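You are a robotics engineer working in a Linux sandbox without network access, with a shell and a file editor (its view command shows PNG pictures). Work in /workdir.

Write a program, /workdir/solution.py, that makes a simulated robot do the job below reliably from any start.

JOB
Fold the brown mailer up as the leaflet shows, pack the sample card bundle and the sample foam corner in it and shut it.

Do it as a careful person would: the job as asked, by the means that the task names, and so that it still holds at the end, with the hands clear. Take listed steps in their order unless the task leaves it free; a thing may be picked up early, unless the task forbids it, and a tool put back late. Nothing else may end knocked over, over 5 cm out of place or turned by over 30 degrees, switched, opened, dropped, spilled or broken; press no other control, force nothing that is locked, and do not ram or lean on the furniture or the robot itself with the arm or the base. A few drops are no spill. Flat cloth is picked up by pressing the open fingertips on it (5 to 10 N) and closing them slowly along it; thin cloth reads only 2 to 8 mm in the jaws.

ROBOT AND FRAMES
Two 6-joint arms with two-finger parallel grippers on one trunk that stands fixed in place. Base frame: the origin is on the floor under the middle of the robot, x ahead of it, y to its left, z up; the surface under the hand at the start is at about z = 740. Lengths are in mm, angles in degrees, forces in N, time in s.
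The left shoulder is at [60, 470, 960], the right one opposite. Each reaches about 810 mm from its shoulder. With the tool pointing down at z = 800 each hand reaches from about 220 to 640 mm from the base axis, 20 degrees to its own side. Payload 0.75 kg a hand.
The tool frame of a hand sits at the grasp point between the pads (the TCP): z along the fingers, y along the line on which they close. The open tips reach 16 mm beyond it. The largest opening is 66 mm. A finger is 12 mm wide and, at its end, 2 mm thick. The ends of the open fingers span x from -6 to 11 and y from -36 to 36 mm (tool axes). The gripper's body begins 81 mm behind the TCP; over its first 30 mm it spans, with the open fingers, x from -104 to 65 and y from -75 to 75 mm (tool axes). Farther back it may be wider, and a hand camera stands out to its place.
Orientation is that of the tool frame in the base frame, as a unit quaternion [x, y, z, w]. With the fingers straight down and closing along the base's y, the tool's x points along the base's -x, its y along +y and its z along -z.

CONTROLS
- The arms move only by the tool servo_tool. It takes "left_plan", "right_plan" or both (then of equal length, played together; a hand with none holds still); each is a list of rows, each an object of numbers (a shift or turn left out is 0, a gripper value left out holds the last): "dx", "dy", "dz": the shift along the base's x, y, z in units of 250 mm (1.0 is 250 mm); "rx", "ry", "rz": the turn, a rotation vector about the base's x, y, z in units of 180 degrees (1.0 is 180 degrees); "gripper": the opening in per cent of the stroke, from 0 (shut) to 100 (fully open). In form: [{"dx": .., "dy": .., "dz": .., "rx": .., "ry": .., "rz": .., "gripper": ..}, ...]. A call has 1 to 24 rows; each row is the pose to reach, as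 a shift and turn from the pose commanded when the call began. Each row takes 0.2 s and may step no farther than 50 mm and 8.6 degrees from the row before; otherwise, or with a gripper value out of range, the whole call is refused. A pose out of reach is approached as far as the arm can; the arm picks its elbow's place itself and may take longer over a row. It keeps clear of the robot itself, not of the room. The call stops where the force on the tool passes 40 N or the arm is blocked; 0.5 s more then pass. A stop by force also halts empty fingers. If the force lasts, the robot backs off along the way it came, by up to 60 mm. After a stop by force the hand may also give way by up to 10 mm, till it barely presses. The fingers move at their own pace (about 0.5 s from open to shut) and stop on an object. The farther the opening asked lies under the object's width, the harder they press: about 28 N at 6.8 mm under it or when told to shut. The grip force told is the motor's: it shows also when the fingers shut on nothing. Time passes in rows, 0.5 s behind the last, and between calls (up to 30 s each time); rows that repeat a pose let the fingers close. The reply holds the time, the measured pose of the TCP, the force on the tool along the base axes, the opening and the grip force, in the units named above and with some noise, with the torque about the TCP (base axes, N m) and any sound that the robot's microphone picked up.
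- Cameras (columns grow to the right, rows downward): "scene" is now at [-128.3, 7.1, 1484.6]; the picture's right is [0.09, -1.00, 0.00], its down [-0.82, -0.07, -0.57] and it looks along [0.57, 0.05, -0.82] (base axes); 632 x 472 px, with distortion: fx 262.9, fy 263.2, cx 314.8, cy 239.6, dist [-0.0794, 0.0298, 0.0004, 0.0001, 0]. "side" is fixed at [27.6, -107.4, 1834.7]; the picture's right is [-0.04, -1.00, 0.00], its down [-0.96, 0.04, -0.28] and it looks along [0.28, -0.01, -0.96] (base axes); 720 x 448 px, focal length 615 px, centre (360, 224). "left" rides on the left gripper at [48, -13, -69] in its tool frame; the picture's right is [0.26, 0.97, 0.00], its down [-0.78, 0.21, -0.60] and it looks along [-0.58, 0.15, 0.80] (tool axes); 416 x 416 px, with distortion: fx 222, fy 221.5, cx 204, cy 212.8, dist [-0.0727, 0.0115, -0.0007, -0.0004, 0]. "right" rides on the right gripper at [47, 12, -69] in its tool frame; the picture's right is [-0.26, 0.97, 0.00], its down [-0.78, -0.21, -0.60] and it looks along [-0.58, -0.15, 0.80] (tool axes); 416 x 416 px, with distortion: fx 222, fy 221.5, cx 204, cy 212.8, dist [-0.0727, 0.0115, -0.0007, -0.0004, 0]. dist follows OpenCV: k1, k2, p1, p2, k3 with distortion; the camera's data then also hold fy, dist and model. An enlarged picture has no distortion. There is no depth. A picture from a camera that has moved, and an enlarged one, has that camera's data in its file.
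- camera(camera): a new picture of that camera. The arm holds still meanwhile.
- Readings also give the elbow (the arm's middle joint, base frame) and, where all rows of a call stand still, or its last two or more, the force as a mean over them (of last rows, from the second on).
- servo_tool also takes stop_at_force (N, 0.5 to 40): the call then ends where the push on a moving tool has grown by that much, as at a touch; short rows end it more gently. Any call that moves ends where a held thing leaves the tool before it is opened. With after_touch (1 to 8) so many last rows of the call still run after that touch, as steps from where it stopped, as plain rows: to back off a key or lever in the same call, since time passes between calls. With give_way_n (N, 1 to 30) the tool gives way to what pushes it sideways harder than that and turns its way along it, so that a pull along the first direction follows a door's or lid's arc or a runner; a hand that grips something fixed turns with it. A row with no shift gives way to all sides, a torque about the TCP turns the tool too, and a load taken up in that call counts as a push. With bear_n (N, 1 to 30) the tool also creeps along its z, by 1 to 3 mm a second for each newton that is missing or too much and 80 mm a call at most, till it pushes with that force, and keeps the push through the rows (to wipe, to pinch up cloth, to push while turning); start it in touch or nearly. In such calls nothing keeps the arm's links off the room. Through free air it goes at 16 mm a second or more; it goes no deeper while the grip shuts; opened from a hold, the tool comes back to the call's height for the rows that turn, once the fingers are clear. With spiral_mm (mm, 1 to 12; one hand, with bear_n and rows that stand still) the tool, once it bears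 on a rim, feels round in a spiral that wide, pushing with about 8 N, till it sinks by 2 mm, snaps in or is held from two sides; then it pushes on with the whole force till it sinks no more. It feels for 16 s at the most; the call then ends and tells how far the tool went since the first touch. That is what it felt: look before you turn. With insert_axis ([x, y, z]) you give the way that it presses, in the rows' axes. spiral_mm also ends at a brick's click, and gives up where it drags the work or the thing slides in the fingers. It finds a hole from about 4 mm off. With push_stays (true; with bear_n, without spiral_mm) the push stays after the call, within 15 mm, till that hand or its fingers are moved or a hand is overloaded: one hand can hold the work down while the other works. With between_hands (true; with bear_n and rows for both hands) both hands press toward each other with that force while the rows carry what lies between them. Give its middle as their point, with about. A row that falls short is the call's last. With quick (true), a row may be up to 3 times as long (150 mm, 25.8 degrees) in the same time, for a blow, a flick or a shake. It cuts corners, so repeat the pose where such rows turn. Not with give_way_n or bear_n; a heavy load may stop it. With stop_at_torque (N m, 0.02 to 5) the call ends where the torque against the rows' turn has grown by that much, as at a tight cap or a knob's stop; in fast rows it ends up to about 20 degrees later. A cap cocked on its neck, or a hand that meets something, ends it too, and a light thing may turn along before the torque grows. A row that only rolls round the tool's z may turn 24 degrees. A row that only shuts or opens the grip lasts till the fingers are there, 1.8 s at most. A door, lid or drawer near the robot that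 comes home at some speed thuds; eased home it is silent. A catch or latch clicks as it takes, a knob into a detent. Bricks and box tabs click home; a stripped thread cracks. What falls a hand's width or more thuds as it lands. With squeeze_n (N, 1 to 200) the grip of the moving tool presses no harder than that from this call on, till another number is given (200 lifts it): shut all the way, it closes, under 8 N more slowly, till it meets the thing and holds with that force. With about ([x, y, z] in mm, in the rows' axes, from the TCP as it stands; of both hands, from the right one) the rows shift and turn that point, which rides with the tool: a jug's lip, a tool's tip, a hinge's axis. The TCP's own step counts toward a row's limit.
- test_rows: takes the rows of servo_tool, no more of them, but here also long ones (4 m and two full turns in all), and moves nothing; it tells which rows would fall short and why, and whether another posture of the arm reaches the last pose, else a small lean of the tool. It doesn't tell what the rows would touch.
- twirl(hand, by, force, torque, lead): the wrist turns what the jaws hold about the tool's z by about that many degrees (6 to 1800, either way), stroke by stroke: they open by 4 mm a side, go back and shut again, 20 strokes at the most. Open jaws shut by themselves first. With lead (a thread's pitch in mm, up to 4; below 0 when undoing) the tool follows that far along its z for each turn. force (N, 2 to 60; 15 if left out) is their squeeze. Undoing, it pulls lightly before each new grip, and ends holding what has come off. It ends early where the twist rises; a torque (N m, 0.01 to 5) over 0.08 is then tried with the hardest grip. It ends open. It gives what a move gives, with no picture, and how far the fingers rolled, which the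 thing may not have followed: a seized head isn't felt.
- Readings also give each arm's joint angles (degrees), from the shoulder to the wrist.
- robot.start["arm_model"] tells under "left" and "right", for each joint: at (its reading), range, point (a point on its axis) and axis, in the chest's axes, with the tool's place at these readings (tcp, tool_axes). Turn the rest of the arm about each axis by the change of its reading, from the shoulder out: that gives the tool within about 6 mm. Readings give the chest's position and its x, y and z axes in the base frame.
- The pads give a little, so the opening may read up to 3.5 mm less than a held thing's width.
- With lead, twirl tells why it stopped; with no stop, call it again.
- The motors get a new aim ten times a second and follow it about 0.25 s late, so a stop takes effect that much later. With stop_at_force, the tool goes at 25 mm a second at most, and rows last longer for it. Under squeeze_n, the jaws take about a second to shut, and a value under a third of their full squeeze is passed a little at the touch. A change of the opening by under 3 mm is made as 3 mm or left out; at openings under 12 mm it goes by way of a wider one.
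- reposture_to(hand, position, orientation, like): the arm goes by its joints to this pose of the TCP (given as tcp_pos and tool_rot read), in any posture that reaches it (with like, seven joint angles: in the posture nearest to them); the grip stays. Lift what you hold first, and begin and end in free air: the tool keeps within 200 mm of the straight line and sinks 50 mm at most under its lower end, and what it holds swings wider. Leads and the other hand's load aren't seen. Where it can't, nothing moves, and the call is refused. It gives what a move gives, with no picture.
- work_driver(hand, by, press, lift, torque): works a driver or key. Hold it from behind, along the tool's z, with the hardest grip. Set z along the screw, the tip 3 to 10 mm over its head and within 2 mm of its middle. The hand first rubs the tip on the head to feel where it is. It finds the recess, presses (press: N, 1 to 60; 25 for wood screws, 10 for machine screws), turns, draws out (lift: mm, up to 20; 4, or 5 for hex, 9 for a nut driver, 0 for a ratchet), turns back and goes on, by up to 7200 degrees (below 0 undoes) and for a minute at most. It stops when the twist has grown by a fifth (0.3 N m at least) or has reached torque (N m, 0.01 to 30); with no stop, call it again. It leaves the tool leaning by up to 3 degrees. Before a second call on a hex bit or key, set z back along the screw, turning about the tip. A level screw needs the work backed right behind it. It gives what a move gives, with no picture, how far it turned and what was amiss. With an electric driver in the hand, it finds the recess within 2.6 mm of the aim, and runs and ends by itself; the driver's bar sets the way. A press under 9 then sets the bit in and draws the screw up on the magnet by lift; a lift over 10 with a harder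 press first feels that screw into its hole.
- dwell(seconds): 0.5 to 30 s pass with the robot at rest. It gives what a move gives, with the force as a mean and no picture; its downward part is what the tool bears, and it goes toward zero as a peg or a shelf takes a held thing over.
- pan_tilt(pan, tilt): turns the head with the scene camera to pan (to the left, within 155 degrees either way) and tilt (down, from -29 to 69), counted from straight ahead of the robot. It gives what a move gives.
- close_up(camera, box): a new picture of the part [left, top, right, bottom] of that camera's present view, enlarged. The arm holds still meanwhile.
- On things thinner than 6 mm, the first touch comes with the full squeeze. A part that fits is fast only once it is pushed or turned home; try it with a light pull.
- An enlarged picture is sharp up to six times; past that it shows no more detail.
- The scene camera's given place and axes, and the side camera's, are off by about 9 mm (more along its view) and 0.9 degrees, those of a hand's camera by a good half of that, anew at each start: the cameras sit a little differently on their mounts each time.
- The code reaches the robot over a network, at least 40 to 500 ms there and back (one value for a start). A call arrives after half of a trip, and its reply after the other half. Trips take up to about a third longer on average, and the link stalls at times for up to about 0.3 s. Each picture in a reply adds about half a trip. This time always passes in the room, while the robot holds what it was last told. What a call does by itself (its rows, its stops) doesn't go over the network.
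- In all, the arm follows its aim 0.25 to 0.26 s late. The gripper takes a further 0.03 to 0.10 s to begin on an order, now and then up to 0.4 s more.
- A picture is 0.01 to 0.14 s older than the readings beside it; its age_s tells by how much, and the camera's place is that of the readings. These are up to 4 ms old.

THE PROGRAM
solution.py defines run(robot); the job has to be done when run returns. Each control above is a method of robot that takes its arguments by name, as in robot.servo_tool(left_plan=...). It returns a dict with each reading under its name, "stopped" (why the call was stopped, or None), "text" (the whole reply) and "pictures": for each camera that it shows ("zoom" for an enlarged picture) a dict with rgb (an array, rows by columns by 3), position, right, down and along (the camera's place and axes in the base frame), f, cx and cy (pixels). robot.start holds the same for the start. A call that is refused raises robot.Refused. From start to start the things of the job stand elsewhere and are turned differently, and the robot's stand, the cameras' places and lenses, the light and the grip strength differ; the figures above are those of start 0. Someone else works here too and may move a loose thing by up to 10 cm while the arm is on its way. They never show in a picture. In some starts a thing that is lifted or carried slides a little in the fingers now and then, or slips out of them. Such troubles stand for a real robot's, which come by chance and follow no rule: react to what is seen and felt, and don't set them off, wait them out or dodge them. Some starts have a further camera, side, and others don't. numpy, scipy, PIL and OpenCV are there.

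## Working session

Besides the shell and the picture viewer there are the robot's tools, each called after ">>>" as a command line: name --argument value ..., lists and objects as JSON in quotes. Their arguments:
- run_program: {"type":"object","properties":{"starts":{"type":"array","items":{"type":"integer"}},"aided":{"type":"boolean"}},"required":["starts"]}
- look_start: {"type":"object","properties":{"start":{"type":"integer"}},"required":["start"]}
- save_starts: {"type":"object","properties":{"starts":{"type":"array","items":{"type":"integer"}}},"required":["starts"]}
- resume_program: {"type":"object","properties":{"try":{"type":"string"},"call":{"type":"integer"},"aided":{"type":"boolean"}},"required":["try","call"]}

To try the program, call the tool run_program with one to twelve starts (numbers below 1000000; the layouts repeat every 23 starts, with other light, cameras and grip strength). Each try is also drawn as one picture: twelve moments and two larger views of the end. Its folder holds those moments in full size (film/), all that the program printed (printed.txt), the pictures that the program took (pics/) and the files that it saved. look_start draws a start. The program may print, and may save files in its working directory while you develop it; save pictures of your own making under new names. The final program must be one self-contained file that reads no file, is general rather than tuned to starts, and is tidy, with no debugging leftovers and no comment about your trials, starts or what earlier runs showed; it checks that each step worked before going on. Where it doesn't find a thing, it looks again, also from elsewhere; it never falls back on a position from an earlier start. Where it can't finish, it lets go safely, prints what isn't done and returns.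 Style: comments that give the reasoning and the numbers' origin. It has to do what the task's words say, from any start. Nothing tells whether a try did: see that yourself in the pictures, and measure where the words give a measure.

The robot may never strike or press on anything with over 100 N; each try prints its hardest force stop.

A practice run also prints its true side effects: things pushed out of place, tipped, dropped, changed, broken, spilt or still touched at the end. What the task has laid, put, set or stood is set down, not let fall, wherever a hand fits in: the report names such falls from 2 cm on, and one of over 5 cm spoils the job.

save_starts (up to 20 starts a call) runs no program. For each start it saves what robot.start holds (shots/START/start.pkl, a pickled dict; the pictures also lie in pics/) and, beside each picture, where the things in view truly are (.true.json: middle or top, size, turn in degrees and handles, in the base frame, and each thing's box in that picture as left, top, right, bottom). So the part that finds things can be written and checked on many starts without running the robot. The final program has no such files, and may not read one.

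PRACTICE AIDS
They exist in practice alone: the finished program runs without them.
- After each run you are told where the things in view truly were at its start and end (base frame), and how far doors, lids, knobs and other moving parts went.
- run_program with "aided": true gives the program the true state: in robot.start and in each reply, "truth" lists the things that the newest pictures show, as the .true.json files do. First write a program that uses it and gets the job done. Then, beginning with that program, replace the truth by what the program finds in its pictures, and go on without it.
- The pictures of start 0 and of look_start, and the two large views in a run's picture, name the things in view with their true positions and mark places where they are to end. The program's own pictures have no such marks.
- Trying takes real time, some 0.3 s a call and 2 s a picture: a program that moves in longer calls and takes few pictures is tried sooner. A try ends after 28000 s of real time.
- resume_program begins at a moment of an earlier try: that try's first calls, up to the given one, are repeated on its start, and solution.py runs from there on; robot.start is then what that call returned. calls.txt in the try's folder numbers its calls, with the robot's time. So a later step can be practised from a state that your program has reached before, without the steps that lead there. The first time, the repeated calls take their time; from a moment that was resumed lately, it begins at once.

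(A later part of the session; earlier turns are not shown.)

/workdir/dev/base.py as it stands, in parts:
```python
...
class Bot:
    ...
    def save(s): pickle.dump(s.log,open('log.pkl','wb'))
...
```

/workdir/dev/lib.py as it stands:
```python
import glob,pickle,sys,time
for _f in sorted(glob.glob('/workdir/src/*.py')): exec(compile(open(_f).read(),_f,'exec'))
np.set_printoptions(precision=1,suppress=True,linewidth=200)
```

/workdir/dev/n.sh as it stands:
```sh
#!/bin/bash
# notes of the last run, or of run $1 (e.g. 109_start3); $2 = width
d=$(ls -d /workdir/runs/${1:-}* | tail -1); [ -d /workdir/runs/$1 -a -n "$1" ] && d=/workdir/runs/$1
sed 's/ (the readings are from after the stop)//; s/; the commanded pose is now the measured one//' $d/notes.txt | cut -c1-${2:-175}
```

View /workdir/runs/124_start506/film.png

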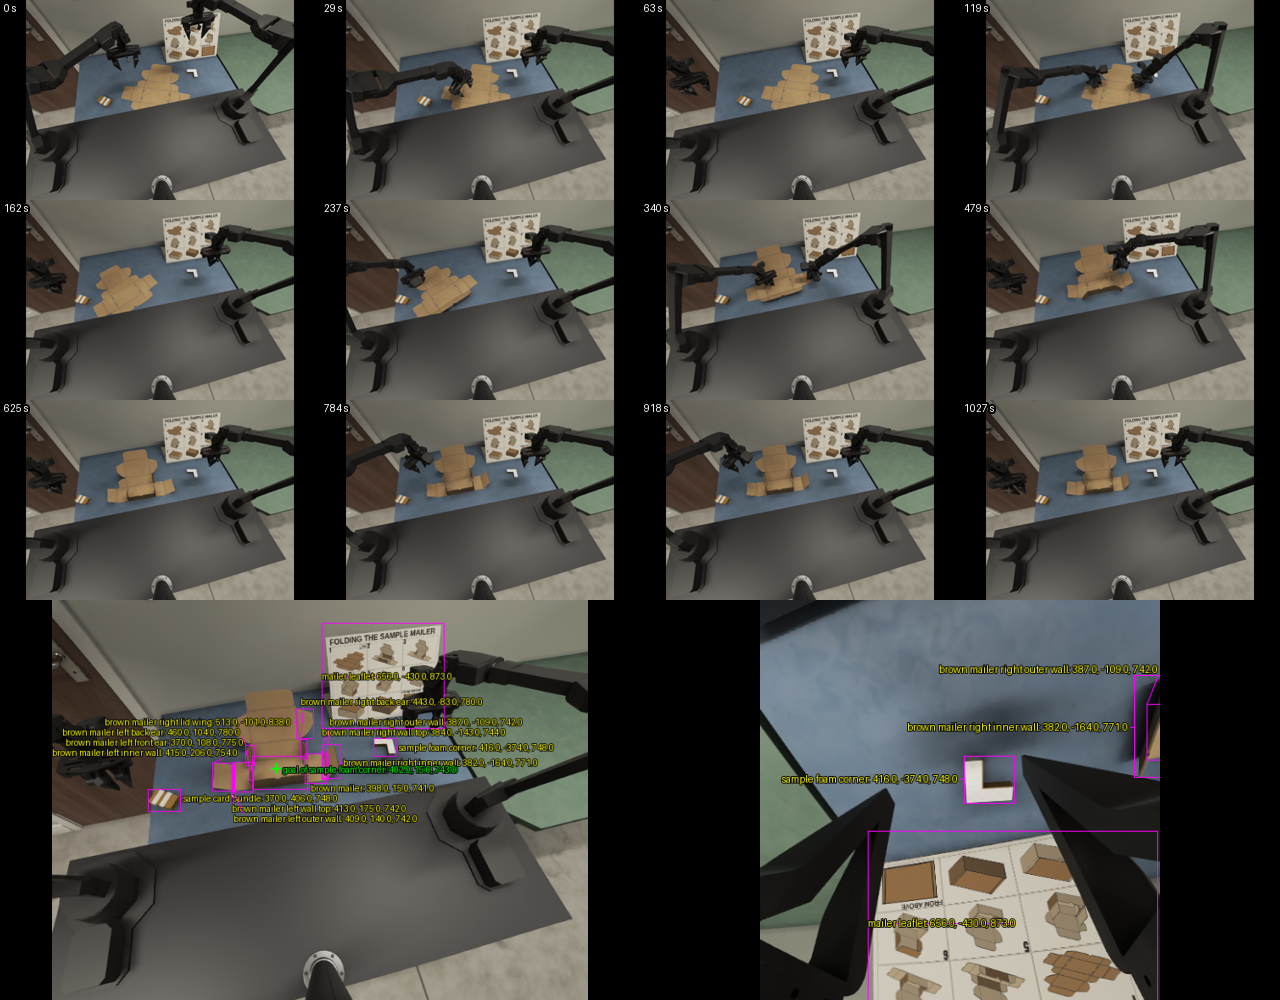

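```bash
cd /workdir; python3 -c "
from PIL import Image
ims=[Image.open(p) for p in ['runs/124_start506/pics/383_zoom.png','runs/124_start506/pics/424_zoom.png']]
import glob
print([i.size for i in ims])
a=sorted(glob.glob('runs/124_start511/pics/3[6-9]*_zoom.png')+glob.glob('runs/124_start511/pics/4[0-6]*_zoom.png')); print(a)
W=sum(i.width for i in ims); H=max(i.height for i in ims)
m=Image.new('RGB',(W,H)); x=0
for i in ims: m.paste(i,(x,0)); x+=i.width
m.save('v/z506.png')
"; cat dev/devjob.py dev/go.py
```

```text
[(632, 472), (632, 472)]
['runs/124_start511/pics/372_zoom.png', 'runs/124_start511/pics/377_zoom.png', 'runs/124_start511/pics/392_zoom.png', 'runs/124_start511/pics/393_zoom.png', 'runs/124_start511/pics/404_zoom.png', 'runs/124_start511/pics/435_zoom.png', 'runs/124_start511/pics/437_zoom.png', 'runs/124_start511/pics/438_zoom.png', 'runs/124_start511/pics/439_zoom.png', 'runs/124_start511/pics/440_zoom.png', 'runs/124_start511/pics/441_zoom.png', 'runs/124_start511/pics/461_zoom.png', 'runs/124_start511/pics/462_zoom.png', 'runs/124_start511/pics/463_zoom.png', 'runs/124_start511/pics/464_zoom.png', 'runs/124_start511/pics/465_zoom.png']
from lib import *
import os
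SHORT={'front wall':'front','back wall':'back','lid':'lid','tuck flap':'flap'}
for _h in HANDS: SHORT.update({_h+' outer wall':_h+' outer',_h+' wall top':_h+' top',_h+' inner wall':_h+' inner',_h+' front ear':_h+' front ear',_h+' back ear':_h+' back ear',_h+' lid wing':_h+' wing'})
def tfolds(truth): return {SHORT[t['name'][13:]]:t['now'] for t in truth or [] if 'now' in t}
def tpose(truth):
    for t in truth or []:
        if t['name']=='brown mailer': return t['centre'][:2]+[t['yaw'],t['tilt']]
    return []
def ab(n): return ''.join(w[0] for w in n.split()) if ' ' in n else n
def fs(f,lim=1.5): return ' '.join('%s=%.0f'%(ab(k),v) for k,v in sorted(f.items()) if abs(v)>lim)
class Rec:
    def __init__(s,robot): s.robot=robot; s.start=robot.start; s.log=[]; s.n=0; s.truth=None; s.job=None; s.tag=''; s.Refused=robot.Refused
    def __getattr__(s,name):
        f=getattr(s.robot,name)
        def call(**kw):
            r=f(**kw); s.n+=1
            if r.get('stopped'): print('STOP',s.n,r['stopped'])
            if 'sound' in r.get('text','').lower() or 'click' in r.get('text','').lower(): print('HEARD',s.n,r.get('heard','?'+r['text'][-80:]))
            for c,p in (r.get('pictures') or {}).items():
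                if name not in('camera','close_up'): continue
                s.truth=r.get('truth'); p=dict(p); p['truth']=s.truth; p['tag']=s.tag; p['n']=s.n; p['state']={k:v for k,v in s.job.reply.items() if k not in('pictures','text','truth','arm_model')}
                j=s.job; p['scene_error']=j.scene_error; p['gains']=j.gains; p['mailer']=j.mailer and (j.mailer.x,j.mailer.y,j.mailer.yaw,dict(j.mailer.folds)); p['errors']={h:j.arm[h].errors for h in HANDS}; p['guess']=s.__dict__.get('guess'); p['mounts']={h:(j.arm[h].mount.position,j.arm[h].mount.axes,j.arm[h].pose()) for h in HANDS if getattr(j.arm[h],'mount',None)}
                s.log.append((kw.get('camera')+('_zoom' if c=='zoom' else ''),p))
            return r
        return call
def begin(robot,cls,ck=None):
    rec=Rec(robot)
    if ck:
        d=pickle.load(open(ck,'rb')); j=object.__new__(cls); j.gains=(1,1,1); j.clicks=0; j.stopped=''; j.patience=np.inf; j.order=list(HANDS); j.__dict__.update(d['job']); j.robot=rec; rec.n=d['n']; j.reply=d['reply']; [(a.__dict__.setdefault('synced',True),a.__dict__.setdefault('trail',[])) for a in j.arm.values()]
    else: j=cls(rec)
    rec.job=j; return j
def check(j,name):
    if getattr(j,'dry',0): return
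    d={k:v for k,v in j.__dict__.items() if k not in('robot','reply') and not callable(v)}
    o=d['overview'].at(d['overview'].position,d['overview'].axes); d['overview']=o
    for v in [o]+[a.mount for a in j.arm.values() if getattr(a,'mount',None)]:
        for k in ('rgb','bright','brown','robot'): v.__dict__.pop(k,None)
        v.data={k:x for k,x in v.data.items() if k!='rgb'}
    pickle.dump(dict(job=d,n=j.robot.n,reply={k:v for k,v in j.reply.items() if k!='pictures'}),open('ck_%s.pkl'%name,'wb')); isinstance(name,str) and print('CK',name,j.robot.n)
def end(j): pickle.dump(j.robot.log,open('log.pkl','wb'))
def peek(j,tag,P=None,rad=150):
    j.robot.tag=tag
    if P is None: v=j.mailer_view(j.mailer)
    else: v=j.close_up(j.mailer.world(np.array(P)+rad*np.array([[1,0,0],[-1,0,0],[0,1,0],[0,-1,0]])))
    j.robot.tag=''; f=tfolds(j.robot.truth); print(tag,'|',fs(f),tpose(j.robot.truth)); return v,f
def tip(j,h,t=TIP): p,R=j.arm[h].pose(); return j.mailer.local(p+R@t)
def rep(j,h,tag='',t=TIP):
    a=j.arm[h]; p,R=a.pose(a.wanted); print(tag,h[0],'want',j.mailer.local(p+R@t),'at',tip(j,h,t),'F',a.force@j.mailer.axes)
def at(j,P,R,g=None,t=TIP,F=(0,0,0)):
    R=j.mailer.axes@R; return Way(j.mailer.world(P)-R@t,R,g,j.mailer.axes@F)
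class Dry:
    start=None; Refused=Exception
    def dwell(s,**k): return s.job.reply
def dry(j):
    def play(commands,**o):
        for h,p in commands.items():
            a=j.arm[h]; a.command=p[-1][0]; a.q=a.command+a.lag(a.command,0)
            for q,g in p:
                if g is not None: a.opening=g; a.width=max(g,6)
            P,R=a.pose(); z=min((P+R@(TIP+[0,s*a.opening/2,0]))[2] for s in(-1,1)); a.force=np.array([0,0,3*max(0,2-z)])
        return True
    for a in j.arm.values(): a.lag_terms=a.lag_terms*0; a.learn=lambda k:0; a.lead=lambda q,p:0*q
    def reposture(h,p,R,bend=1):
        a=j.arm[h]; q=a.posture(p,R,bend)
        if q is None: raise Failed('reposture %s'%p)
        j.play({h:[(x,None) for x in np.linspace(a.q,q,20)]}); a.wanted=q; a.push=np.zeros(3); a.trim=np.zeros(3); a.synced=True
    j.reposture=reposture
    j.play=play; j.close_up=lambda *a,**k:None; j.picture=lambda *a,**k:None; j.mailer_view=lambda *a,**k:None
    j.fit_mailer=lambda v,g,*a,**k:(g,300,1.0); j.robot.robot.job=j; j.dry=True
_begin=begin
def begin(robot,cls,ck=None):
    if isinstance(robot,Dry) and not ck:
        robot.start=pickle.load(open('/workdir/shots/12/start.pkl','rb')); j=_begin(robot,cls); j.mailer=Mailer(*eval(os.environ.get('M','387,130,-88')))
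        for h,a in j.arm.items(): a.q=a.wanted=a.command=a.solve(REST[h],DOWN,a.q); a.synced=True
        j.prepare=lambda:None
    else: j=_begin(robot,cls,ck)
    if isinstance(robot,Dry): dry(j)
    return j

def trace(j):
    move=j.move; j.robot.moves=[]
    def wrapped(ways,**o):
        q0={h:j.arm[h].q for h in ways}; ok=move(ways,**o)
        for h in ways:
            a=j.arm[h]; p,R,pts,ax=a.chain(a.q)
            j.robot.moves.append(dict(h=h,q=a.q,q0=q0[h],qc=a.command,want=a.wanted,s=a.heading,g=a.load(a.q),F=a.force,T=np.array(j.reply.get(h+'_wrist_torque',[0,0,0])),free=o.get('free',True),J=np.r_[np.cross(ax,p-pts).T,ax.T],R=R,tag=j.robot.tag,n=j.robot.n))
        return ok
    j.move=wrapped
def end(j):
    pickle.dump(j.robot.log,open('log.pkl','wb')); pickle.dump(j.robot.__dict__.get('moves',[]),open('moves.pkl','wb'))
def tf(j,n=None,P=(0,-60,30),r=110):
    j.close_up(j.mailer.world(np.array(P)+r*np.array([[1,0,0],[-1,0,0],[0,1,0],[0,-1,0]]))); f=tfolds(j.robot.truth)
    return f.get(n,np.nan) if n else fs(f)
def hover(j,h,w,tol=0.8):
    a=j.arm[h]; off=np.zeros(3)
    for k in range(4):
        j.move({h:[Way(w.p+off,w.R,w.opening)]},free=k==0); e=w.p-a.pose()[0]
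        if np.abs(e[:2]).max()<tol: break
        off=off+e*[1,1,0]
    return j.mailer.axes.T@off
def relook(j,tag='look'):
    v,f=peek(j,tag); j.mailer=j.fit_mailer(v,j.mailer.but(f))[0]
def wait(j,s): j.take(j.robot.dwell(seconds=s))
def note(j,tag):
    j.robot.tag=tag; j.close_up(j.mailer.world(np.array([[230,0,0],[-230,0,0],[0,200,100],[0,-120,0]]))); j.robot.tag=''
    if getattr(j,'dry',0): return
    s=' '.join('%s%s w%.0f F%s'%(h[0],np.round(j.where(h)).astype(int).tolist(),j.arm[h].width,np.round(j.arm[h].force@j.mailer.axes).astype(int).tolist()) for h in HANDS if j.where(h)[2]<170).replace(', ',',')
    f=tfolds(j.robot.truth); f={k:v for k,v in f.items() if abs(v-j.mailer.folds[k])>4}
    print(' ',tag,s,'|',fs(f,-1),str(tpose(j.robot.truth)).replace('.0','').replace(' ',''),things(j) if tag in('over','pushed') else '')
Hands.note=note
def relook(j,tag='look',dryf=None):
    if getattr(j,'dry',0): j.mailer=j.mailer.but(dryf); return
    j.robot.tag=tag; v=j.mailer_view(j.mailer); j.robot.tag=''; f=tfolds(j.robot.truth); m,c,s=j.fit_mailer(v,j.mailer.but(f),slack=14); j.mailer=m
    print(tag,'|',fs(f),tpose(j.robot.truth),'fit %.0f %.0f %.1f n%d %.2f'%(m.x,m.y,m.yaw,c,s))
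def fold(j,**f):
    j.mailer=j.mailer.but({k.replace('_',' '):v for k,v in f.items()})

def need(j,name,lo,hi=999):
    if getattr(j,'dry',0): return
    v=tfolds(j.robot.truth).get(name)
    if v is not None and not lo<=v<=hi: raise Failed('%s=%.0f'%(name,v))

def resync(j):
    if getattr(j,'dry',0):
        for a in j.arm.values(): a.synced=True
        return
    L=pickle.load(open('/workdir/runs/051_start12/ck_ri.pkl','rb'))['job']['arm']
    for h in HANDS: j.arm[h].lag_terms=L[h].lag_terms; j.arm[h].lag_doubt=L[h].lag_doubt; j.reposture(h,REST[h],DOWN)
def foot(j,h,tag):
    j.robot.tag=tag; j.close_up(j.mailer.world(np.array([[150,0,0],[-150,0,0],[0,100,100],[0,-80,0]]))); j.robot.tag=''
    if getattr(j,'dry',0): return
    f=tfolds(j.robot.truth); o,t,i=[f.get(h+' '+n,np.nan) for n in('outer','top','inner')]; a=np.radians(np.cumsum([o,t,i])); L=np.array([63.1,6.8,65.3])
    s=' '.join('%s%s w%.1f F%s'%(k[0],np.round(j.where(k)).astype(int).tolist(),j.arm[k].width,np.round(j.arm[k].force@j.mailer.axes).astype(int).tolist()) for k in HANDS).replace(', ',',')
    print(' ',tag,s,'g%.0f'%j.reply[h+'_grip_force'],'| %.1f %.1f %.1f foot u%.1f z%.1f'%(o,t,i,93.2+L@np.cos(a),1.5+L@np.sin(a)),'b%.0f f%.0f'%(f.get('back',np.nan),f.get('front',np.nan)),str(tpose(j.robot.truth)).replace('.0','').replace(' ',''))
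Hands.foot=foot

def say(j,*a): print('   ',*[np.round(x,2) if isinstance(x,(float,np.floating)) else x for x in a])
Arms.say=say
def things(j):
    out=''
    for t in j.robot.truth or []:
        if t['name'].startswith('sample'): out+=' %s%s yaw%.0f t%.0f'%(t['name'][7],np.round(j.mailer.local(np.array(t['centre'])-TABLE)).astype(int).tolist(),wrap(t['yaw']-j.mailer.yaw),t.get('tilt',0))
    return out
_look=Cell.look
def devlook(j,expected=None,measure=()):
    if getattr(j,'dry',0): j.mailer=j.mailer.but(expected); return
    j.robot.tag='look:'+','.join(measure); g=j.mailer.but(expected); j.robot.guess=(g.x,g.y,g.yaw,dict(g.folds)); v=_look(j,expected,measure); j.robot.tag=''
    f=tfolds(j.robot.truth); m=j.mailer; tp=tpose(j.robot.truth)
    s=' '.join('%s=%.0f/%.0f'%(ab(k),m.folds[k],f.get(k,np.nan)) for k in measure)
    bad=' '.join('%s=%.0f/%.0f'%(ab(k),m.folds[k],f[k]) for k in f if k not in measure and abs(f[k]-m.folds[k])>9)
    print('#%d look %.0f %.0f %.0f'%(j.robot.n,m.x,m.y,m.yaw),'(%+.0f %+.0f %+.0f t%.0f)'%(m.x-tp[0],m.y-tp[1],wrap(m.yaw-tp[2]),tp[3]) if tp else '',s,bad and '~ '+bad)
    if getattr(j,'cheat',0): j.mailer=m.but({k:f[k] for k in measure if k in f})
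    check(j,j.robot.n)
    return v
Cell.look=devlook

_survey=Job.survey_lid
def devsurvey(j,e):
    v=_survey(j,e); f=tfolds(j.robot.truth); print('    true',fs({n:f[n] for n in carried('lid') if n in f},-1)); check(j,j.robot.n); return v
Job.survey_lid=devsurvey

_take=Arms.take
def devtake(j,r): j.reply=r; return _take(j,r)
Arms.take=devtake
_init=Arms.__init__
def devinit(j,robot): _init(j,robot); j.reply=robot.start
Arms.__init__=devinit
Cell.mailer_view=lambda j,m:j.close_up(np.vstack(m.outlines()))
Hands.wait=lambda j,s:j.take(j.robot.dwell(seconds=s))
from devjob import *
from coll import *
import traceback
def go(robot,ck=None,first=None,last=None,cheat=True,notes=True,setup=None):
    if ck: ck='/workdir/runs/%s/ck_%s.pkl'%tuple(ck.split(':'))
    j=begin(robot,Job,ck); D=getattr(j,'dry',0); j.cheat=cheat
    out=sys.stdout
    if not D: sys.stdout=open('notes.txt','w',buffering=1)
    if not notes: j.note=lambda t:0; j.foot=lambda h,t:0
    if D:
        st=int(os.environ.get('ST',12)); watch(j,os.environ.get('PAN','') or False)
        L=glob.glob('/workdir/runs/084_start%d/log.pkl'%st)
        if L: p=[p for k,p in pickle.load(open(L[0],'rb')) if p['tag']=='all'][0]; v=View(p).moved(p['scene_error'])
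        else: v=View(pickle.load(open('/workdir/shots/%d/start.pkl'%st,'rb'))['pictures']['scene'])
        v=View(v.data,white_balance(v)).at(v.position,v.axes); m0=search_mailer(v,Mailer(350,0,0),range(0,360,4),260)
        j.room=Room(v,m0); T={n:find_thing(v,n,np.array([450,0,0]),(230,540)) for n in PACKING}
        if not ck: j.mailer=m0
        j.confirm=lambda:0; j.look_among=lambda o,m:(j.look(o[0]),o[0])[1]; j.is_flush=lambda v:True; j.survey_lid=lambda e:drysurvey(j,e); j.find=lambda n:T[n]; j.hand_view=lambda h:0; j.holds=lambda n:True; j.say=lambda *a:(a[0] in('park','load','TROUBLE','slide')) and say(j,*a)
        import lib; lib.find_thing=lambda v,n,*a,**k:T[n]
        sd=j.set_down
        def set_down(t,*a): T[t.name]=t; return sd(t,*a)
        j.set_down=set_down
    if setup: setup(j)
    S=[(n,f) for n,_,f in j.steps()]; names=[n for n,_ in S]
    if ck and not first: first=names[names.index(ck.split('ck_')[1][:-4])+1]
    try:
        for n,f in S[names.index(first or 'cal'):names.index(last or 'shut')+1]:
            f(); check(j,n)
            if D: print('==',n)
            if n=='shut': print('DONE',file=out)
    except Failed as e: print('FAILED',e); print('FAILED',e,file=out); D or j.back_off()
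    except Exception: traceback.print_exc(file=out)
    finally: sys.stdout=out; end(j)
    return j
def drysurvey(j,e):
    j.swing(right=j.way([265, -10, 300], aim([-0.15, 0, -1], [1, 0, 0]), OPEN)); j.rest('right'); f=dict(e)
    if e.get('left wing',0)>90: f['flap']=64
    if not e: f.update(lid=4,flap=30)
    if 'flap' in e:
        j.nshut=getattr(j,'nshut',0)+1; f.update([{},dict(lid=45,flap=30),dict(lid=78,flap=92),dict(lid=90)][j.nshut])
    j.mailer=j.mailer.but(f); print('survey',f)
def guard(j):
    f=j.fold_front_ear
    def g(h):
        f(h); v=tf(j,'front',(0,-70,30),100); print('   front after ear',v,tf.__globals__['fs'](tfolds(j.robot.truth)))
        if v<74 or tfolds(j.robot.truth).get(h+' front ear',90)<60: raise Failed('front %.0f'%v)
    if not getattr(j,'dry',0): j.fold_front_ear=g
def pick_ck(robot,cks):
    """Chooses among checkpoints 'try:ck' the one whose joint readings fit robot.start."""
    def dist(c):
        r=pickle.load(open('/workdir/runs/%s/ck_%s.pkl'%tuple(c.split(':')),'rb'))['reply']
        return sum(np.abs(np.array(r[h+'_joint angles'])-robot.start[h+'_joint angles']).sum() for h in HANDS)+abs(r['time']-robot.start['time'])/10
    return min(cks,key=dist)
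def multi(robot,jobs,**k):
    c=pick_ck(robot,list(jobs)); print('ck',c); return go(robot,c,*jobs[c],cheat=False,**k)
```

View /workdir/v/z506.png

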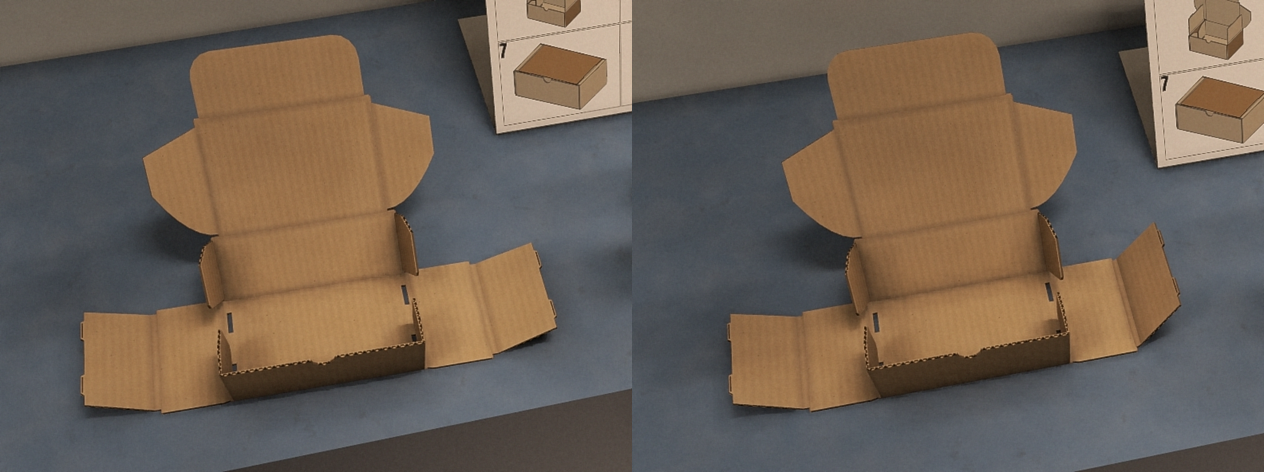

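```bash
cd /workdir; for r in 119_start3 119_start9 119_start10 116_start3 115_start3; do [ -f runs/$r/notes.txt ] && { echo == $r; dev/n.sh $r 200 | grep -n -A14 'CK right' | cut -c1-200; }; done 2>/dev/null | head -70; ls runs | awk -F_ '{print $1}' | uniq | tail -16 | tr '\n' ' '; grep -l 'CK left' runs/1*/notes.txt | tail -12
```

```text
== 115_start3
97:CK right 464
98-  wing gripped l[-105,58,120] w2 F[-3,-4,1] r[45,1,4] w0 F[-3,1,28] | lid=-3 ri=86 rw=-1 [394,9,-92,0] 
99-  wing turned l[-105,74,118] w2 F[-2,-3,2] r[46,1,3] w0 F[-3,1,27] | lw=-14 lid=-4 ri=86 rw=-1 [394,9,-92,0] 
100-  under l[-158,2,17] w40 F[0,-1,1] r[46,2,4] w0 F[-3,1,29] | lfe=90 li=30 ri=86 [394,9,-92,0] 
101-  raised l[-134,5,42] w46 F[-3,1,-2] r[46,1,4] w0 F[-3,1,29] | lfe=90 lo=25 ri=86 [394,9,-92,0] 
102-  raised l[-113,4,56] w61 F[-3,0,-2] r[46,1,4] w0 F[-3,0,29] | lfe=90 lo=41 ri=86 [394,9,-92,0] 
103-  raised l[-88,3,73] w66 F[-1,1,-3] r[46,1,4] w0 F[-3,1,29] | lbe=87 lfe=90 lo=71 ri=86 [394,9,-92,0] 
104-  roll 74 l[-78,13,67] w41 F[-2,-1,2] r[46,1,4] w0 F[-3,1,29] | lbe=90 lfe=90 li=77 lo=90 lt=11 ri=86 [394,9,-92,0] 
105-  roll 61 l[-78,13,51] w38 F[-1,-1,2] r[46,1,4] w0 F[-3,1,30] | lbe=90 lfe=90 li=113 lo=90 lt=12 ri=86 [394,9,-92,0] 
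106-  roll 89 l[-86,12,46] w13 F[4,5,8] r[46,1,4] w0 F[-4,2,29] | back=87 lbe=90 li=134 lo=90 lt=29 ri=86 [394,9,-92,0] 
107-  over l[-91,10,43] w8 F[1,3,8] r[-95,-38,83] w0 F[3,-1,1] | back=88 lbe=90 lfe=90 li=121 lo=90 lt=58 lid=-4 ri=86 [393,9,-91,1]  c[-434, 14, 8] yaw62 t0 f[381, -28, 8] yaw-25 t0
108-HEARD 511 click, click
109-  eased l[-91,10,40] w9.2 F[2,2,5] r[-96,-40,72] w0.0 F[-1,0,28] g5 | 90.3 81.2 99.2 foot u86.9 z0.3 b89 f89 [395,11,-89,0]
110-  opened l[-87,11,49] w20.4 F[1,1,-2] r[-96,-40,72] w0.0 F[0,-1,29] g0 | 90.3 81.2 99.2 foot u86.9 z0.3 b89 f89 [395,11,-89,0]
111-#524 look 392 11 -89 (-3 +1 -0 t0) lw=-4/-2 ~ lt=90/80 li=90/99
109 110 111 112 113 114 115 116 117 118 119 120 121 122 123 124 runs/115_start0/notes.txt
runs/115_start10/notes.txt
runs/115_start12/notes.txt
runs/115_start13/notes.txt
runs/115_start15/notes.txt
runs/115_start16/notes.txt
runs/115_start18/notes.txt
runs/115_start21/notes.txt
runs/115_start22/notes.txt
runs/115_start3/notes.txt
runs/115_start4/notes.txt
runs/115_start8/notes.txt
```

```bash
cd /workdir; dev/n.sh 121_start405 200 | tail -40; echo; dev/n.sh 122_start405 200 | tail -40
```

```text
  pinched l[-75,32,6] w0 F[2,3,25] r[59,-51,33] w11 F[2,-1,0] | front=89 lfe=93 rfe=168 [397,4,-88,0] 
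#341 look 397 8 -87 (+2 +3 -0 t0) rfe=94/91 
    drag (-125, -15, 5) (125, -15, 5)
#351 look 349 8 -92 (+2 +2 +0 t0)  
  50 l[-75,31,7] w0 F[0,1,26] r[122,43,33] w0 F[0,2,0] | back=50 lfe=93 rbe=54 [348,5,-92,0] 
  125 l[-75,31,7] w0 F[1,1,26] r[69,46,38] w0 F[3,-2,1] | lfe=93 rbe=132 [348,5,-92,0] 
  150 l[-75,30,7] w0 F[1,1,26] r[55,54,29] w0 F[2,-2,1] | lfe=93 rbe=156 [348,5,-92,0] 
#372 look 349 8 -92 (+2 +2 +0 t0) rbe=80/80 
  50 l[-124,43,33] w0 F[0,1,-2] r[22,-2,4] w0 F[1,-1,29] | back=49 lbe=52 lfe=93 [347,6,-92,0] 
  125 l[-70,47,39] w0 F[-2,-2,1] r[22,-2,4] w0 F[0,0,27] | lbe=131 lfe=93 [347,6,-92,0] 
  150 l[-56,56,28] w0 F[-2,-2,2] r[22,-2,4] w0 F[2,0,28] | lbe=157 lfe=93 [348,6,-92,0] 
#394 look 347 6 -92 (+1 +2 +0 t0) lbe=81/81 
CK ears 394
    drag (-125, -15, 5) (125, 35, 5)
#404 look 389 8 -88 (+1 +3 +1 t0)  
  under l[-12,1,4] w0 F[7,6,26] r[160,1,19] w40 F[1,-1,1] | lfe=93 ri=25 ro=4 rt=4 [387,5,-89,0] 
  raised l[-12,1,4] w0 F[7,5,25] r[134,3,42] w46 F[4,0,-2] | lfe=93 ro=26 [387,5,-89,0] 
  raised l[-12,1,4] w0 F[7,5,25] r[112,3,56] w61 F[1,0,-3] | lfe=93 ro=41 [387,6,-89,0] 
  raised l[-12,1,3] w0 F[6,6,24] r[87,3,73] w66 F[1,1,-3] | lfe=93 ro=72 [387,6,-89,0] 
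#427 look 387 10 -88 (+1 +3 +1 t0) ro=32/32 
#428 look 387 10 -88 (+1 +3 +1 t0) back=44/nan 
  gripped l[-90,51,39] w2 F[0,0,10] | flap=0 lbe=90 lfe=93 [386,7,-89,0] 
  clamped l[-92,18,21] w2 F[-2,-4,25] | back=90 flap=0 lbe=89 lfe=93 lw=10 lid=-9 rbe=85 [382,8,-87,0] 
  roll 74 l[-93,18,18] w2 F[-2,-2,26] r[79,11,67] w41 F[2,-1,2] | back=92 lbe=89 lfe=93 lw=10 rbe=89 ri=78 ro=88 rt=11 [382,8,-87,0] 
  roll 61 l[-93,18,18] w2 F[-1,-3,27] r[76,13,56] w38 F[3,-2,6] | back=92 lbe=88 lfe=93 lw=12 rbe=90 ri=103 ro=90 rt=11 [382,8,-87,0] 
STOP 444 stopped in row 4 (right hand): the held thing left the tool
  roll 89 l[-93,18,19] w2 F[-1,-2,25] r[85,13,49] w14 F[-3,3,10] | back=92 lbe=89 lfe=93 lw=12 rbe=90 rfe=90 ri=128 ro=90 rt=30 [382,8,-88,0] 
  over l[95,-36,82] w0 F[-2,-1,2] r[90,11,46] w8 F[-1,1,10] | back=88 flap=0 lfe=93 lid=-2 rbe=90 ri=121 ro=90 rt=58 [382,8,-88,1]  c[-389, -3, 8] yaw58 t0 f[437, 13, 8] yaw97 t0
  eased l[95,-34,74] w0.0 F[-2,-1,28] r[91,11,43] w9.2 F[-3,3,5] g4 | 90.0 70.0 110.1 foot u86.9 z1.6 b82 f82 [382,7,-89,0]
  opened l[95,-36,73] w0.0 F[2,0,28] r[91,11,45] w20.2 F[1,0,-1] g0 | 90.4 72.9 106.2 foot u85.7 z1.3 b83 f83 [382,7,-89,0]
  pressed 25 l[95,-36,71] w0.0 F[1,1,28] r[91,11,45] w20.2 F[0,1,-2] g0 | 90.4 77.4 101.8 foot u85.7 z0.7 b83 f83 [382,7,-89,0]
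HEARD 462 click, click
  pressed 28 l[95,-37,71] w0.0 F[3,2,34] r[91,11,46] w20.2 F[-1,1,-1] g0 | 90.4 79.5 99.8 foot u85.7 z0.5 b83 f83 [382,7,-89,0]
#472 look 383 9 -88 (+1 +1 +1 t0) rw=1/-3 ~ rt=90/79 ri=90/100
#475 look 375 15 -91 (-7 +7 -2 t0) rw=87/-3 ~ rt=0/79 ro=32/90 ri=16/100 rbe=80/90
#480 look 365 45 -97 (-17 +37 -8 t0) rw=84/-3 ~ rt=39/79 ro=50/90 ri=71/100 rbe=80/90
#485 look 383 10 -88 (+1 +2 +1 t0) rw=0/-3 ~ rt=2/79 ro=50/90 ri=64/100 rbe=80/90
    misfits 0.0 174.88 180.38 38.38
#493 look 383 6 -88 (+2 +1 +1 t0)  
CK right 493
sed: can't read /workdir/runs/122_start405/notes.txt: No such file or directory
```

```bash
cd /workdir; for f in runs/11[0-6]_start*/notes.txt; do echo $f $(grep -A200 'CK right' $f | grep -E '^  (under|raised)' | sed 's/.*|//; s/\[.*//; s/ri=[0-9]*//; s/lfe=[0-9]*//; s/rt=[0-9]*//' | tr '\n' ';'); done | grep ';' | cut -c6-200; for f in runs/11[0-6]_start*/notes.txt runs/121*/notes.txt; do echo $f $(grep -E '^  clamped' $f | sed 's/.*|//; s/\[.*//' | tr '\n' ';'); done | grep ';' | cut -c6-150
```

```text
110_start0/notes.txt li=28 ; li=25 lo=25 ; lo=41 ; lbe=87 li=10 lo=68 lt=-5 lw=16 ;
110_start1/notes.txt li=31 ; lo=27 ; lo=42 ; lbe=87 li=10 lo=68 lt=-5 ;
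110_start10/notes.txt li=29 ; lo=25 ; lo=41 ; lbe=87 li=9 lo=68 lt=-5 lw=15 ;
110_start17/notes.txt li=31 ; lo=25 ; lo=40 ; li=9 lo=68 lt=-6 lw=17 ;
110_start4/notes.txt li=31 ; lo=26 ; lo=41 ; lbe=87 li=11 lo=67 lt=-4 ;
110_start7/notes.txt li=29 lw=15 ; li=25 lo=26 lw=15 ; li=25 lo=41 lw=15 ; lbe=87 li=7 lo=70 lt=-6 lw=16 ;
110_start8/notes.txt li=29 ; lo=26 ; lo=42 ; li=11 lo=67 lt=-5 lw=17 ;
111_start3/notes.txt back=87 li=30 ; back=87 lo=27 ; back=87 lo=42 ; lbe=87 li=7 lo=69 lt=-6 lw=15 ;
113_start12/notes.txt li=29 ; li=25 lo=27 ; li=25 lo=42 lw=15 ; li=8 lo=69 lt=-6 lw=16 ;
113_start13/notes.txt li=28 ; lo=24 ; lo=40 ; lbe=87 li=11 lo=67 lt=-4 lw=11 ;
113_start14/notes.txt li=29 ; li=25 lo=27 ; li=25 lo=43 ; li=6 lo=70 lt=-6 ;
113_start15/notes.txt li=30 ; lo=26 ; lo=41 ; lo=72 ;
113_start16/notes.txt li=30 ; lo=25 ; lo=40 ; lbe=87 li=10 lo=67 lt=-5 lw=11 ;
113_start18/notes.txt back=87 li=30 ; back=87 lo=26 ; lo=40 lw=16 ; lbe=87 li=7 lo=70 lt=-6 lw=17 ;
113_start19/notes.txt li=31 ; lo=27 ; lo=41 ; lbe=87 lo=72 ;
113_start2/notes.txt li=27 ; lo=23 ; lo=39 ; lbe=87 li=12 lo=66 lw=16 ;
113_start20/notes.txt li=29 ; li=26 lo=28 ; li=25 lo=42 ; li=8 lo=69 lt=-6 lw=15 ;
113_start21/notes.txt li=30 ; lo=25 ; lo=40 ; lbe=87 li=11 lo=68 lt=-5 ;
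113_start5/notes.txt li=30 ; li=25 lo=26 ; li=25 lo=41 ; lbe=87 li=10 lo=68 lt=-5 ;
113_start9/notes.txt li=28 ; lo=26 ; lo=41 ; lbe=87 li=10 lo=68 lt=-5 lw=14 ;
114_start0/notes.txt li=29 ; lo=26 ; lo=42 ; lbe=87 li=3 lo=71 lt=-7 lw=15 ; lbe=86 lo=41 ; lbe=88 li=6 lo=68 ; back=86 lbe=89 li=-10 lo=87 lt=-6 ; back=85 lbe=96 li=-17 lo=91 ;
114_start1/notes.txt li=30 ; lo=24 ; lo=40 ; lbe=87 li=10 lo=68 lt=-5 lw=15 ;
114_start10/notes.txt li=30 ; lo=25 ; lo=40 ; lbe=87 li=8 lo=69 lt=-6 lw=15 ;
114_start11/notes.txt li=29 lw=16 ; lo=23 lw=16 ; lo=40 lw=16 ; lbe=87 li=11 lo=67 lt=-5 ;
114_start13/notes.txt li=28 ; li=25 lo=23 ; li=25 lo=39 ; lbe=88 li=25 lo=71 lw=6 ;
114_start17/notes.txt li=30 ; li=26 lo=25 ; li=25 lo=42 ; li=9 lo=68 lt=-6 lw=16 ;
114_start22/notes.txt li=29 ; lo=24 ; lo=40 ; lbe=87 li=8 lo=69 lt=-6 lw=15 ;
114_start3/notes.txt li=30 ; lo=26 ; lo=41 ; lbe=87 li=9 lo=68 lt=-6 ;
114_start4/notes.txt li=30 ; lo=26 ; lo=41 ; lbe=87 li=8 lo=69 lt=-6 lw=15 ;
114_start6/notes.txt li=30 lw=16 ; lo=26 lw=16 ; lo=42 lw=16 ; lbe=87 li=9 lo=68 lt=-5 lw=16 ;
114_start7/notes.txt li=29 lw=15 ; lo=26 lw=15 ; lo=41 lw=15 ; lbe=87 li=7 lo=69 lt=-6 lw=15 ;
114_start8/notes.txt li=30 ; lo=27 ; lo=41 ; li=7 lo=69 lt=-6 lw=15 ;
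115_start0/notes.txt li=23 lo=5 lt=4 ; lo=27 ; lo=42 ; lbe=87 lo=72 ;
115_start10/notes.txt li=30 ; lo=25 ; lo=39 ; lbe=87 lo=72 ;
115_start12/notes.txt li=30 ; li=25 lo=26 ; li=25 lo=42 ; li=25 lo=72 ;
115_start13/notes.txt li=29 ; li=25 lo=26 ; li=24 lo=40 ; lbe=87 li=24 lo=72 ;
115_start15/notes.txt li=28 ; li=26 lo=26 ; li=25 lo=41 ; lbe=87 li=25 lo=71 ;
115_start16/notes.txt li=30 ; lo=26 ; lo=40 ; lbe=87 lo=72 ;
115_start18/notes.txt li=28 ; lo=27 ; lo=40 ; lbe=87 lo=72 ;
115_start21/notes.txt li=28 ; lo=24 ; lo=40 ; lbe=87 lo=70 ;
115_start22/notes.txt ; lo=25 ; lo=39 ; lbe=87 lo=71 ;
115_start3/notes.txt li=30 ; lo=25 ; lo=41 ; lbe=87 lo=71 ;
115_start4/notes.txt li=30 ; lo=27 ; lo=41 ; lbe=87 lo=72 ;
115_start8/notes.txt li=30 ; lo=25 ; lo=41 ; lbe=87 lo=72 ;
110_start0/notes.txt back=92 flap=0 lbe=88 lw=12 lid=-12 rbe=88 ;
110_start1/notes.txt back=92 front=79 lbe=89 lw=14 lid=-12 rbe=88 ; back=92 flap=0 lbe=89 lw=14 lid=-11 rbe=88 ;
110_start10/notes.txt back=92 flap=0 lbe=89 lw=12 lid=-13 rbe=88 ;
110_start11/notes.txt back=92 flap=0 lbe=89 lid=-11 rbe=88 ; back=92 flap=0 lbe=89 lid=-10 rbe=88 ; back=92 flap=0 lbe=89 lid=-11 rbe=88 ;
110_start13/notes.txt back=92 flap=0 lbe=89 lw=7 lid=-12 rbe=88 ; back=92 flap=0 lbe=88 lw=8 lid=-10 rbe=88 ; back=92 flap=0 lbe=89 lw=8 lid=-11 
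110_start17/notes.txt back=92 front=81 lbe=89 lw=12 lid=-13 ;
110_start3/notes.txt back=91 flap=0 front=80 lbe=88 lw=11 lid=-10 rbe=86 ; back=92 flap=0 lbe=90 lw=11 lid=-12 rbe=88 ; back=92 flap=0 lbe=89 lw=
110_start4/notes.txt back=92 flap=0 front=81 lbe=89 lfe=89 lw=12 lid=-12 rbe=88 ;
110_start6/notes.txt back=92 lbe=89 lfe=90 lw=12 lid=-13 rbe=88 ;
110_start7/notes.txt back=92 flap=0 front=82 lbe=90 lw=9 lid=-13 rbe=88 ;
110_start8/notes.txt back=92 flap=0 lbe=89 lw=9 lid=-12 rbe=88 ;
110_start9/notes.txt back=92 flap=0 front=80 lbe=89 lw=10 lid=-9 rbe=88 rfe=89 ; back=92 flap=0 lbe=88 lw=11 lid=-8 rbe=88 rfe=89 ; back=92 flap=
111_start3/notes.txt back=91 flap=0 front=80 lbe=89 lw=11 lid=-11 rbe=86 ;
113_start12/notes.txt back=92 front=80 lbe=89 lw=11 lid=-11 rbe=88 ;
113_start13/notes.txt back=92 flap=0 lbe=89 lw=4 lid=-10 rbe=88 ;
113_start14/notes.txt back=92 flap=0 lbe=89 lfe=93 lw=8 lid=-11 rbe=88 ;
113_start15/notes.txt back=92 flap=0 front=81 lbe=89 lw=6 lid=-12 rbe=88 ;
113_start16/notes.txt back=90 flap=0 front=80 lbe=88 lw=9 lid=-7 ;
113_start18/notes.txt back=92 flap=0 front=80 lbe=89 lfe=89 lw=11 lid=-11 rbe=88 ;
113_start19/notes.txt back=92 flap=-0 lbe=89 lw=9 lid=-11 rbe=88 rfe=90 ;
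113_start2/notes.txt back=92 flap=0 front=81 lbe=89 lw=10 lid=-12 rbe=88 ;
113_start20/notes.txt back=92 flap=1 front=82 lbe=89 lw=9 lid=-14 ;
113_start21/notes.txt back=92 flap=0 front=81 lbe=89 lw=13 lid=-12 rbe=88 ;
113_start5/notes.txt back=92 flap=0 front=80 lbe=89 lw=9 lid=-12 rbe=88 rfe=90 ;
113_start9/notes.txt back=92 flap=0 front=80 lbe=89 lw=11 lid=-10 rbe=88 ;
114_start0/notes.txt back=92 flap=0 front=79 lbe=88 lw=12 lid=-10 rbe=88 ;
114_start1/notes.txt back=92 front=79 lbe=89 lw=12 lid=-13 rbe=88 ; back=92 flap=0 lbe=89 lw=12 lid=-12 rbe=88 ;
114_start10/notes.txt back=92 flap=0 front=80 lbe=89 lw=11 lid=-13 rbe=88 ;
114_start11/notes.txt back=92 flap=0 front=81 lbe=89 lw=13 lid=-12 rbe=88 ;
114_start13/notes.txt back=92 flap=0 front=80 lbe=89 lw=2 lid=-10 rbe=88 ; back=92 flap=0 lbe=89 lw=-0 rbe=88 rfe=89 ; back=92 flap=0 lbe=89 lw=-
114_start17/notes.txt back=92 flap=0 front=82 lbe=88 lw=12 lid=-13 ;
114_start22/notes.txt back=92 flap=0 front=80 lbe=89 lw=10 lid=-16 rbe=88 ; back=92 lbe=88 lw=12 lid=-13 rbe=88 rfe=90 ; back=92 flap=0 lbe=89 lw
114_start3/notes.txt back=92 flap=0 front=80 lbe=89 lfe=90 lw=10 lid=-14 rbe=88 ;
114_start4/notes.txt back=92 flap=1 front=80 lbe=89 lw=11 lid=-12 rbe=88 ;
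114_start6/notes.txt back=92 front=81 lbe=89 lw=12 lid=-12 rbe=88 ; back=92 flap=0 lbe=90 lw=13 lid=-13 rbe=88 rfe=89 ; back=92 flap=0 lbe=89 lw=
114_start7/notes.txt back=92 flap=0 front=80 lbe=90 lw=9 lid=-12 rbe=88 ;
114_start8/notes.txt back=92 flap=1 front=82 lbe=89 lw=11 lid=-12 rbe=88 ;
115_start0/notes.txt back=92 flap=0 front=80 lbe=89 lw=4 lid=-10 rbe=88 ;
115_start10/notes.txt back=92 flap=0 lbe=89 lw=8 lid=-12 rbe=88 rfe=92 ; back=92 lbe=89 lw=8 lid=-11 rbe=88 rfe=89 ;
115_start12/notes.txt back=92 flap=0 front=82 lbe=89 lw=12 lid=-11 ;
115_start13/notes.txt back=92 flap=0 lbe=89 lw=11 lid=-12 rbe=88 ; back=92 flap=0 lbe=89 lw=12 lid=-11 rbe=88 rfe=90 ; back=92 flap=0 lbe=88 lw=1
115_start15/notes.txt back=92 flap=0 lbe=88 lw=9 lid=-14 rbe=88 ;
115_start16/notes.txt back=92 flap=0 front=81 lbe=89 lw=10 lid=-13 rbe=88 ;
115_start18/notes.txt back=92 flap=0 front=81 lbe=89 lw=10 lid=-11 rbe=85 ;
115_start21/notes.txt back=92 flap=0 lbe=89 lw=13 lid=-11 rbe=88 ;
115_start22/notes.txt back=92 flap=0 front=81 lbe=89 lw=9 lid=-15 rbe=88 ;
115_start3/notes.txt back=92 flap=0 front=81 lbe=89 lfe=90 lw=12 lid=-13 rbe=88 ;
115_start4/notes.txt back=92 flap=0 front=81 lbe=89 lw=12 lid=-14 rbe=88 ;
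115_start8/notes.txt back=92 flap=0 lbe=89 lw=11 lid=-12 rbe=88 ;
121_start405/notes.txt back=90 flap=0 lbe=89 lfe=93 lw=10 lid=-9 rbe=85 ;
```

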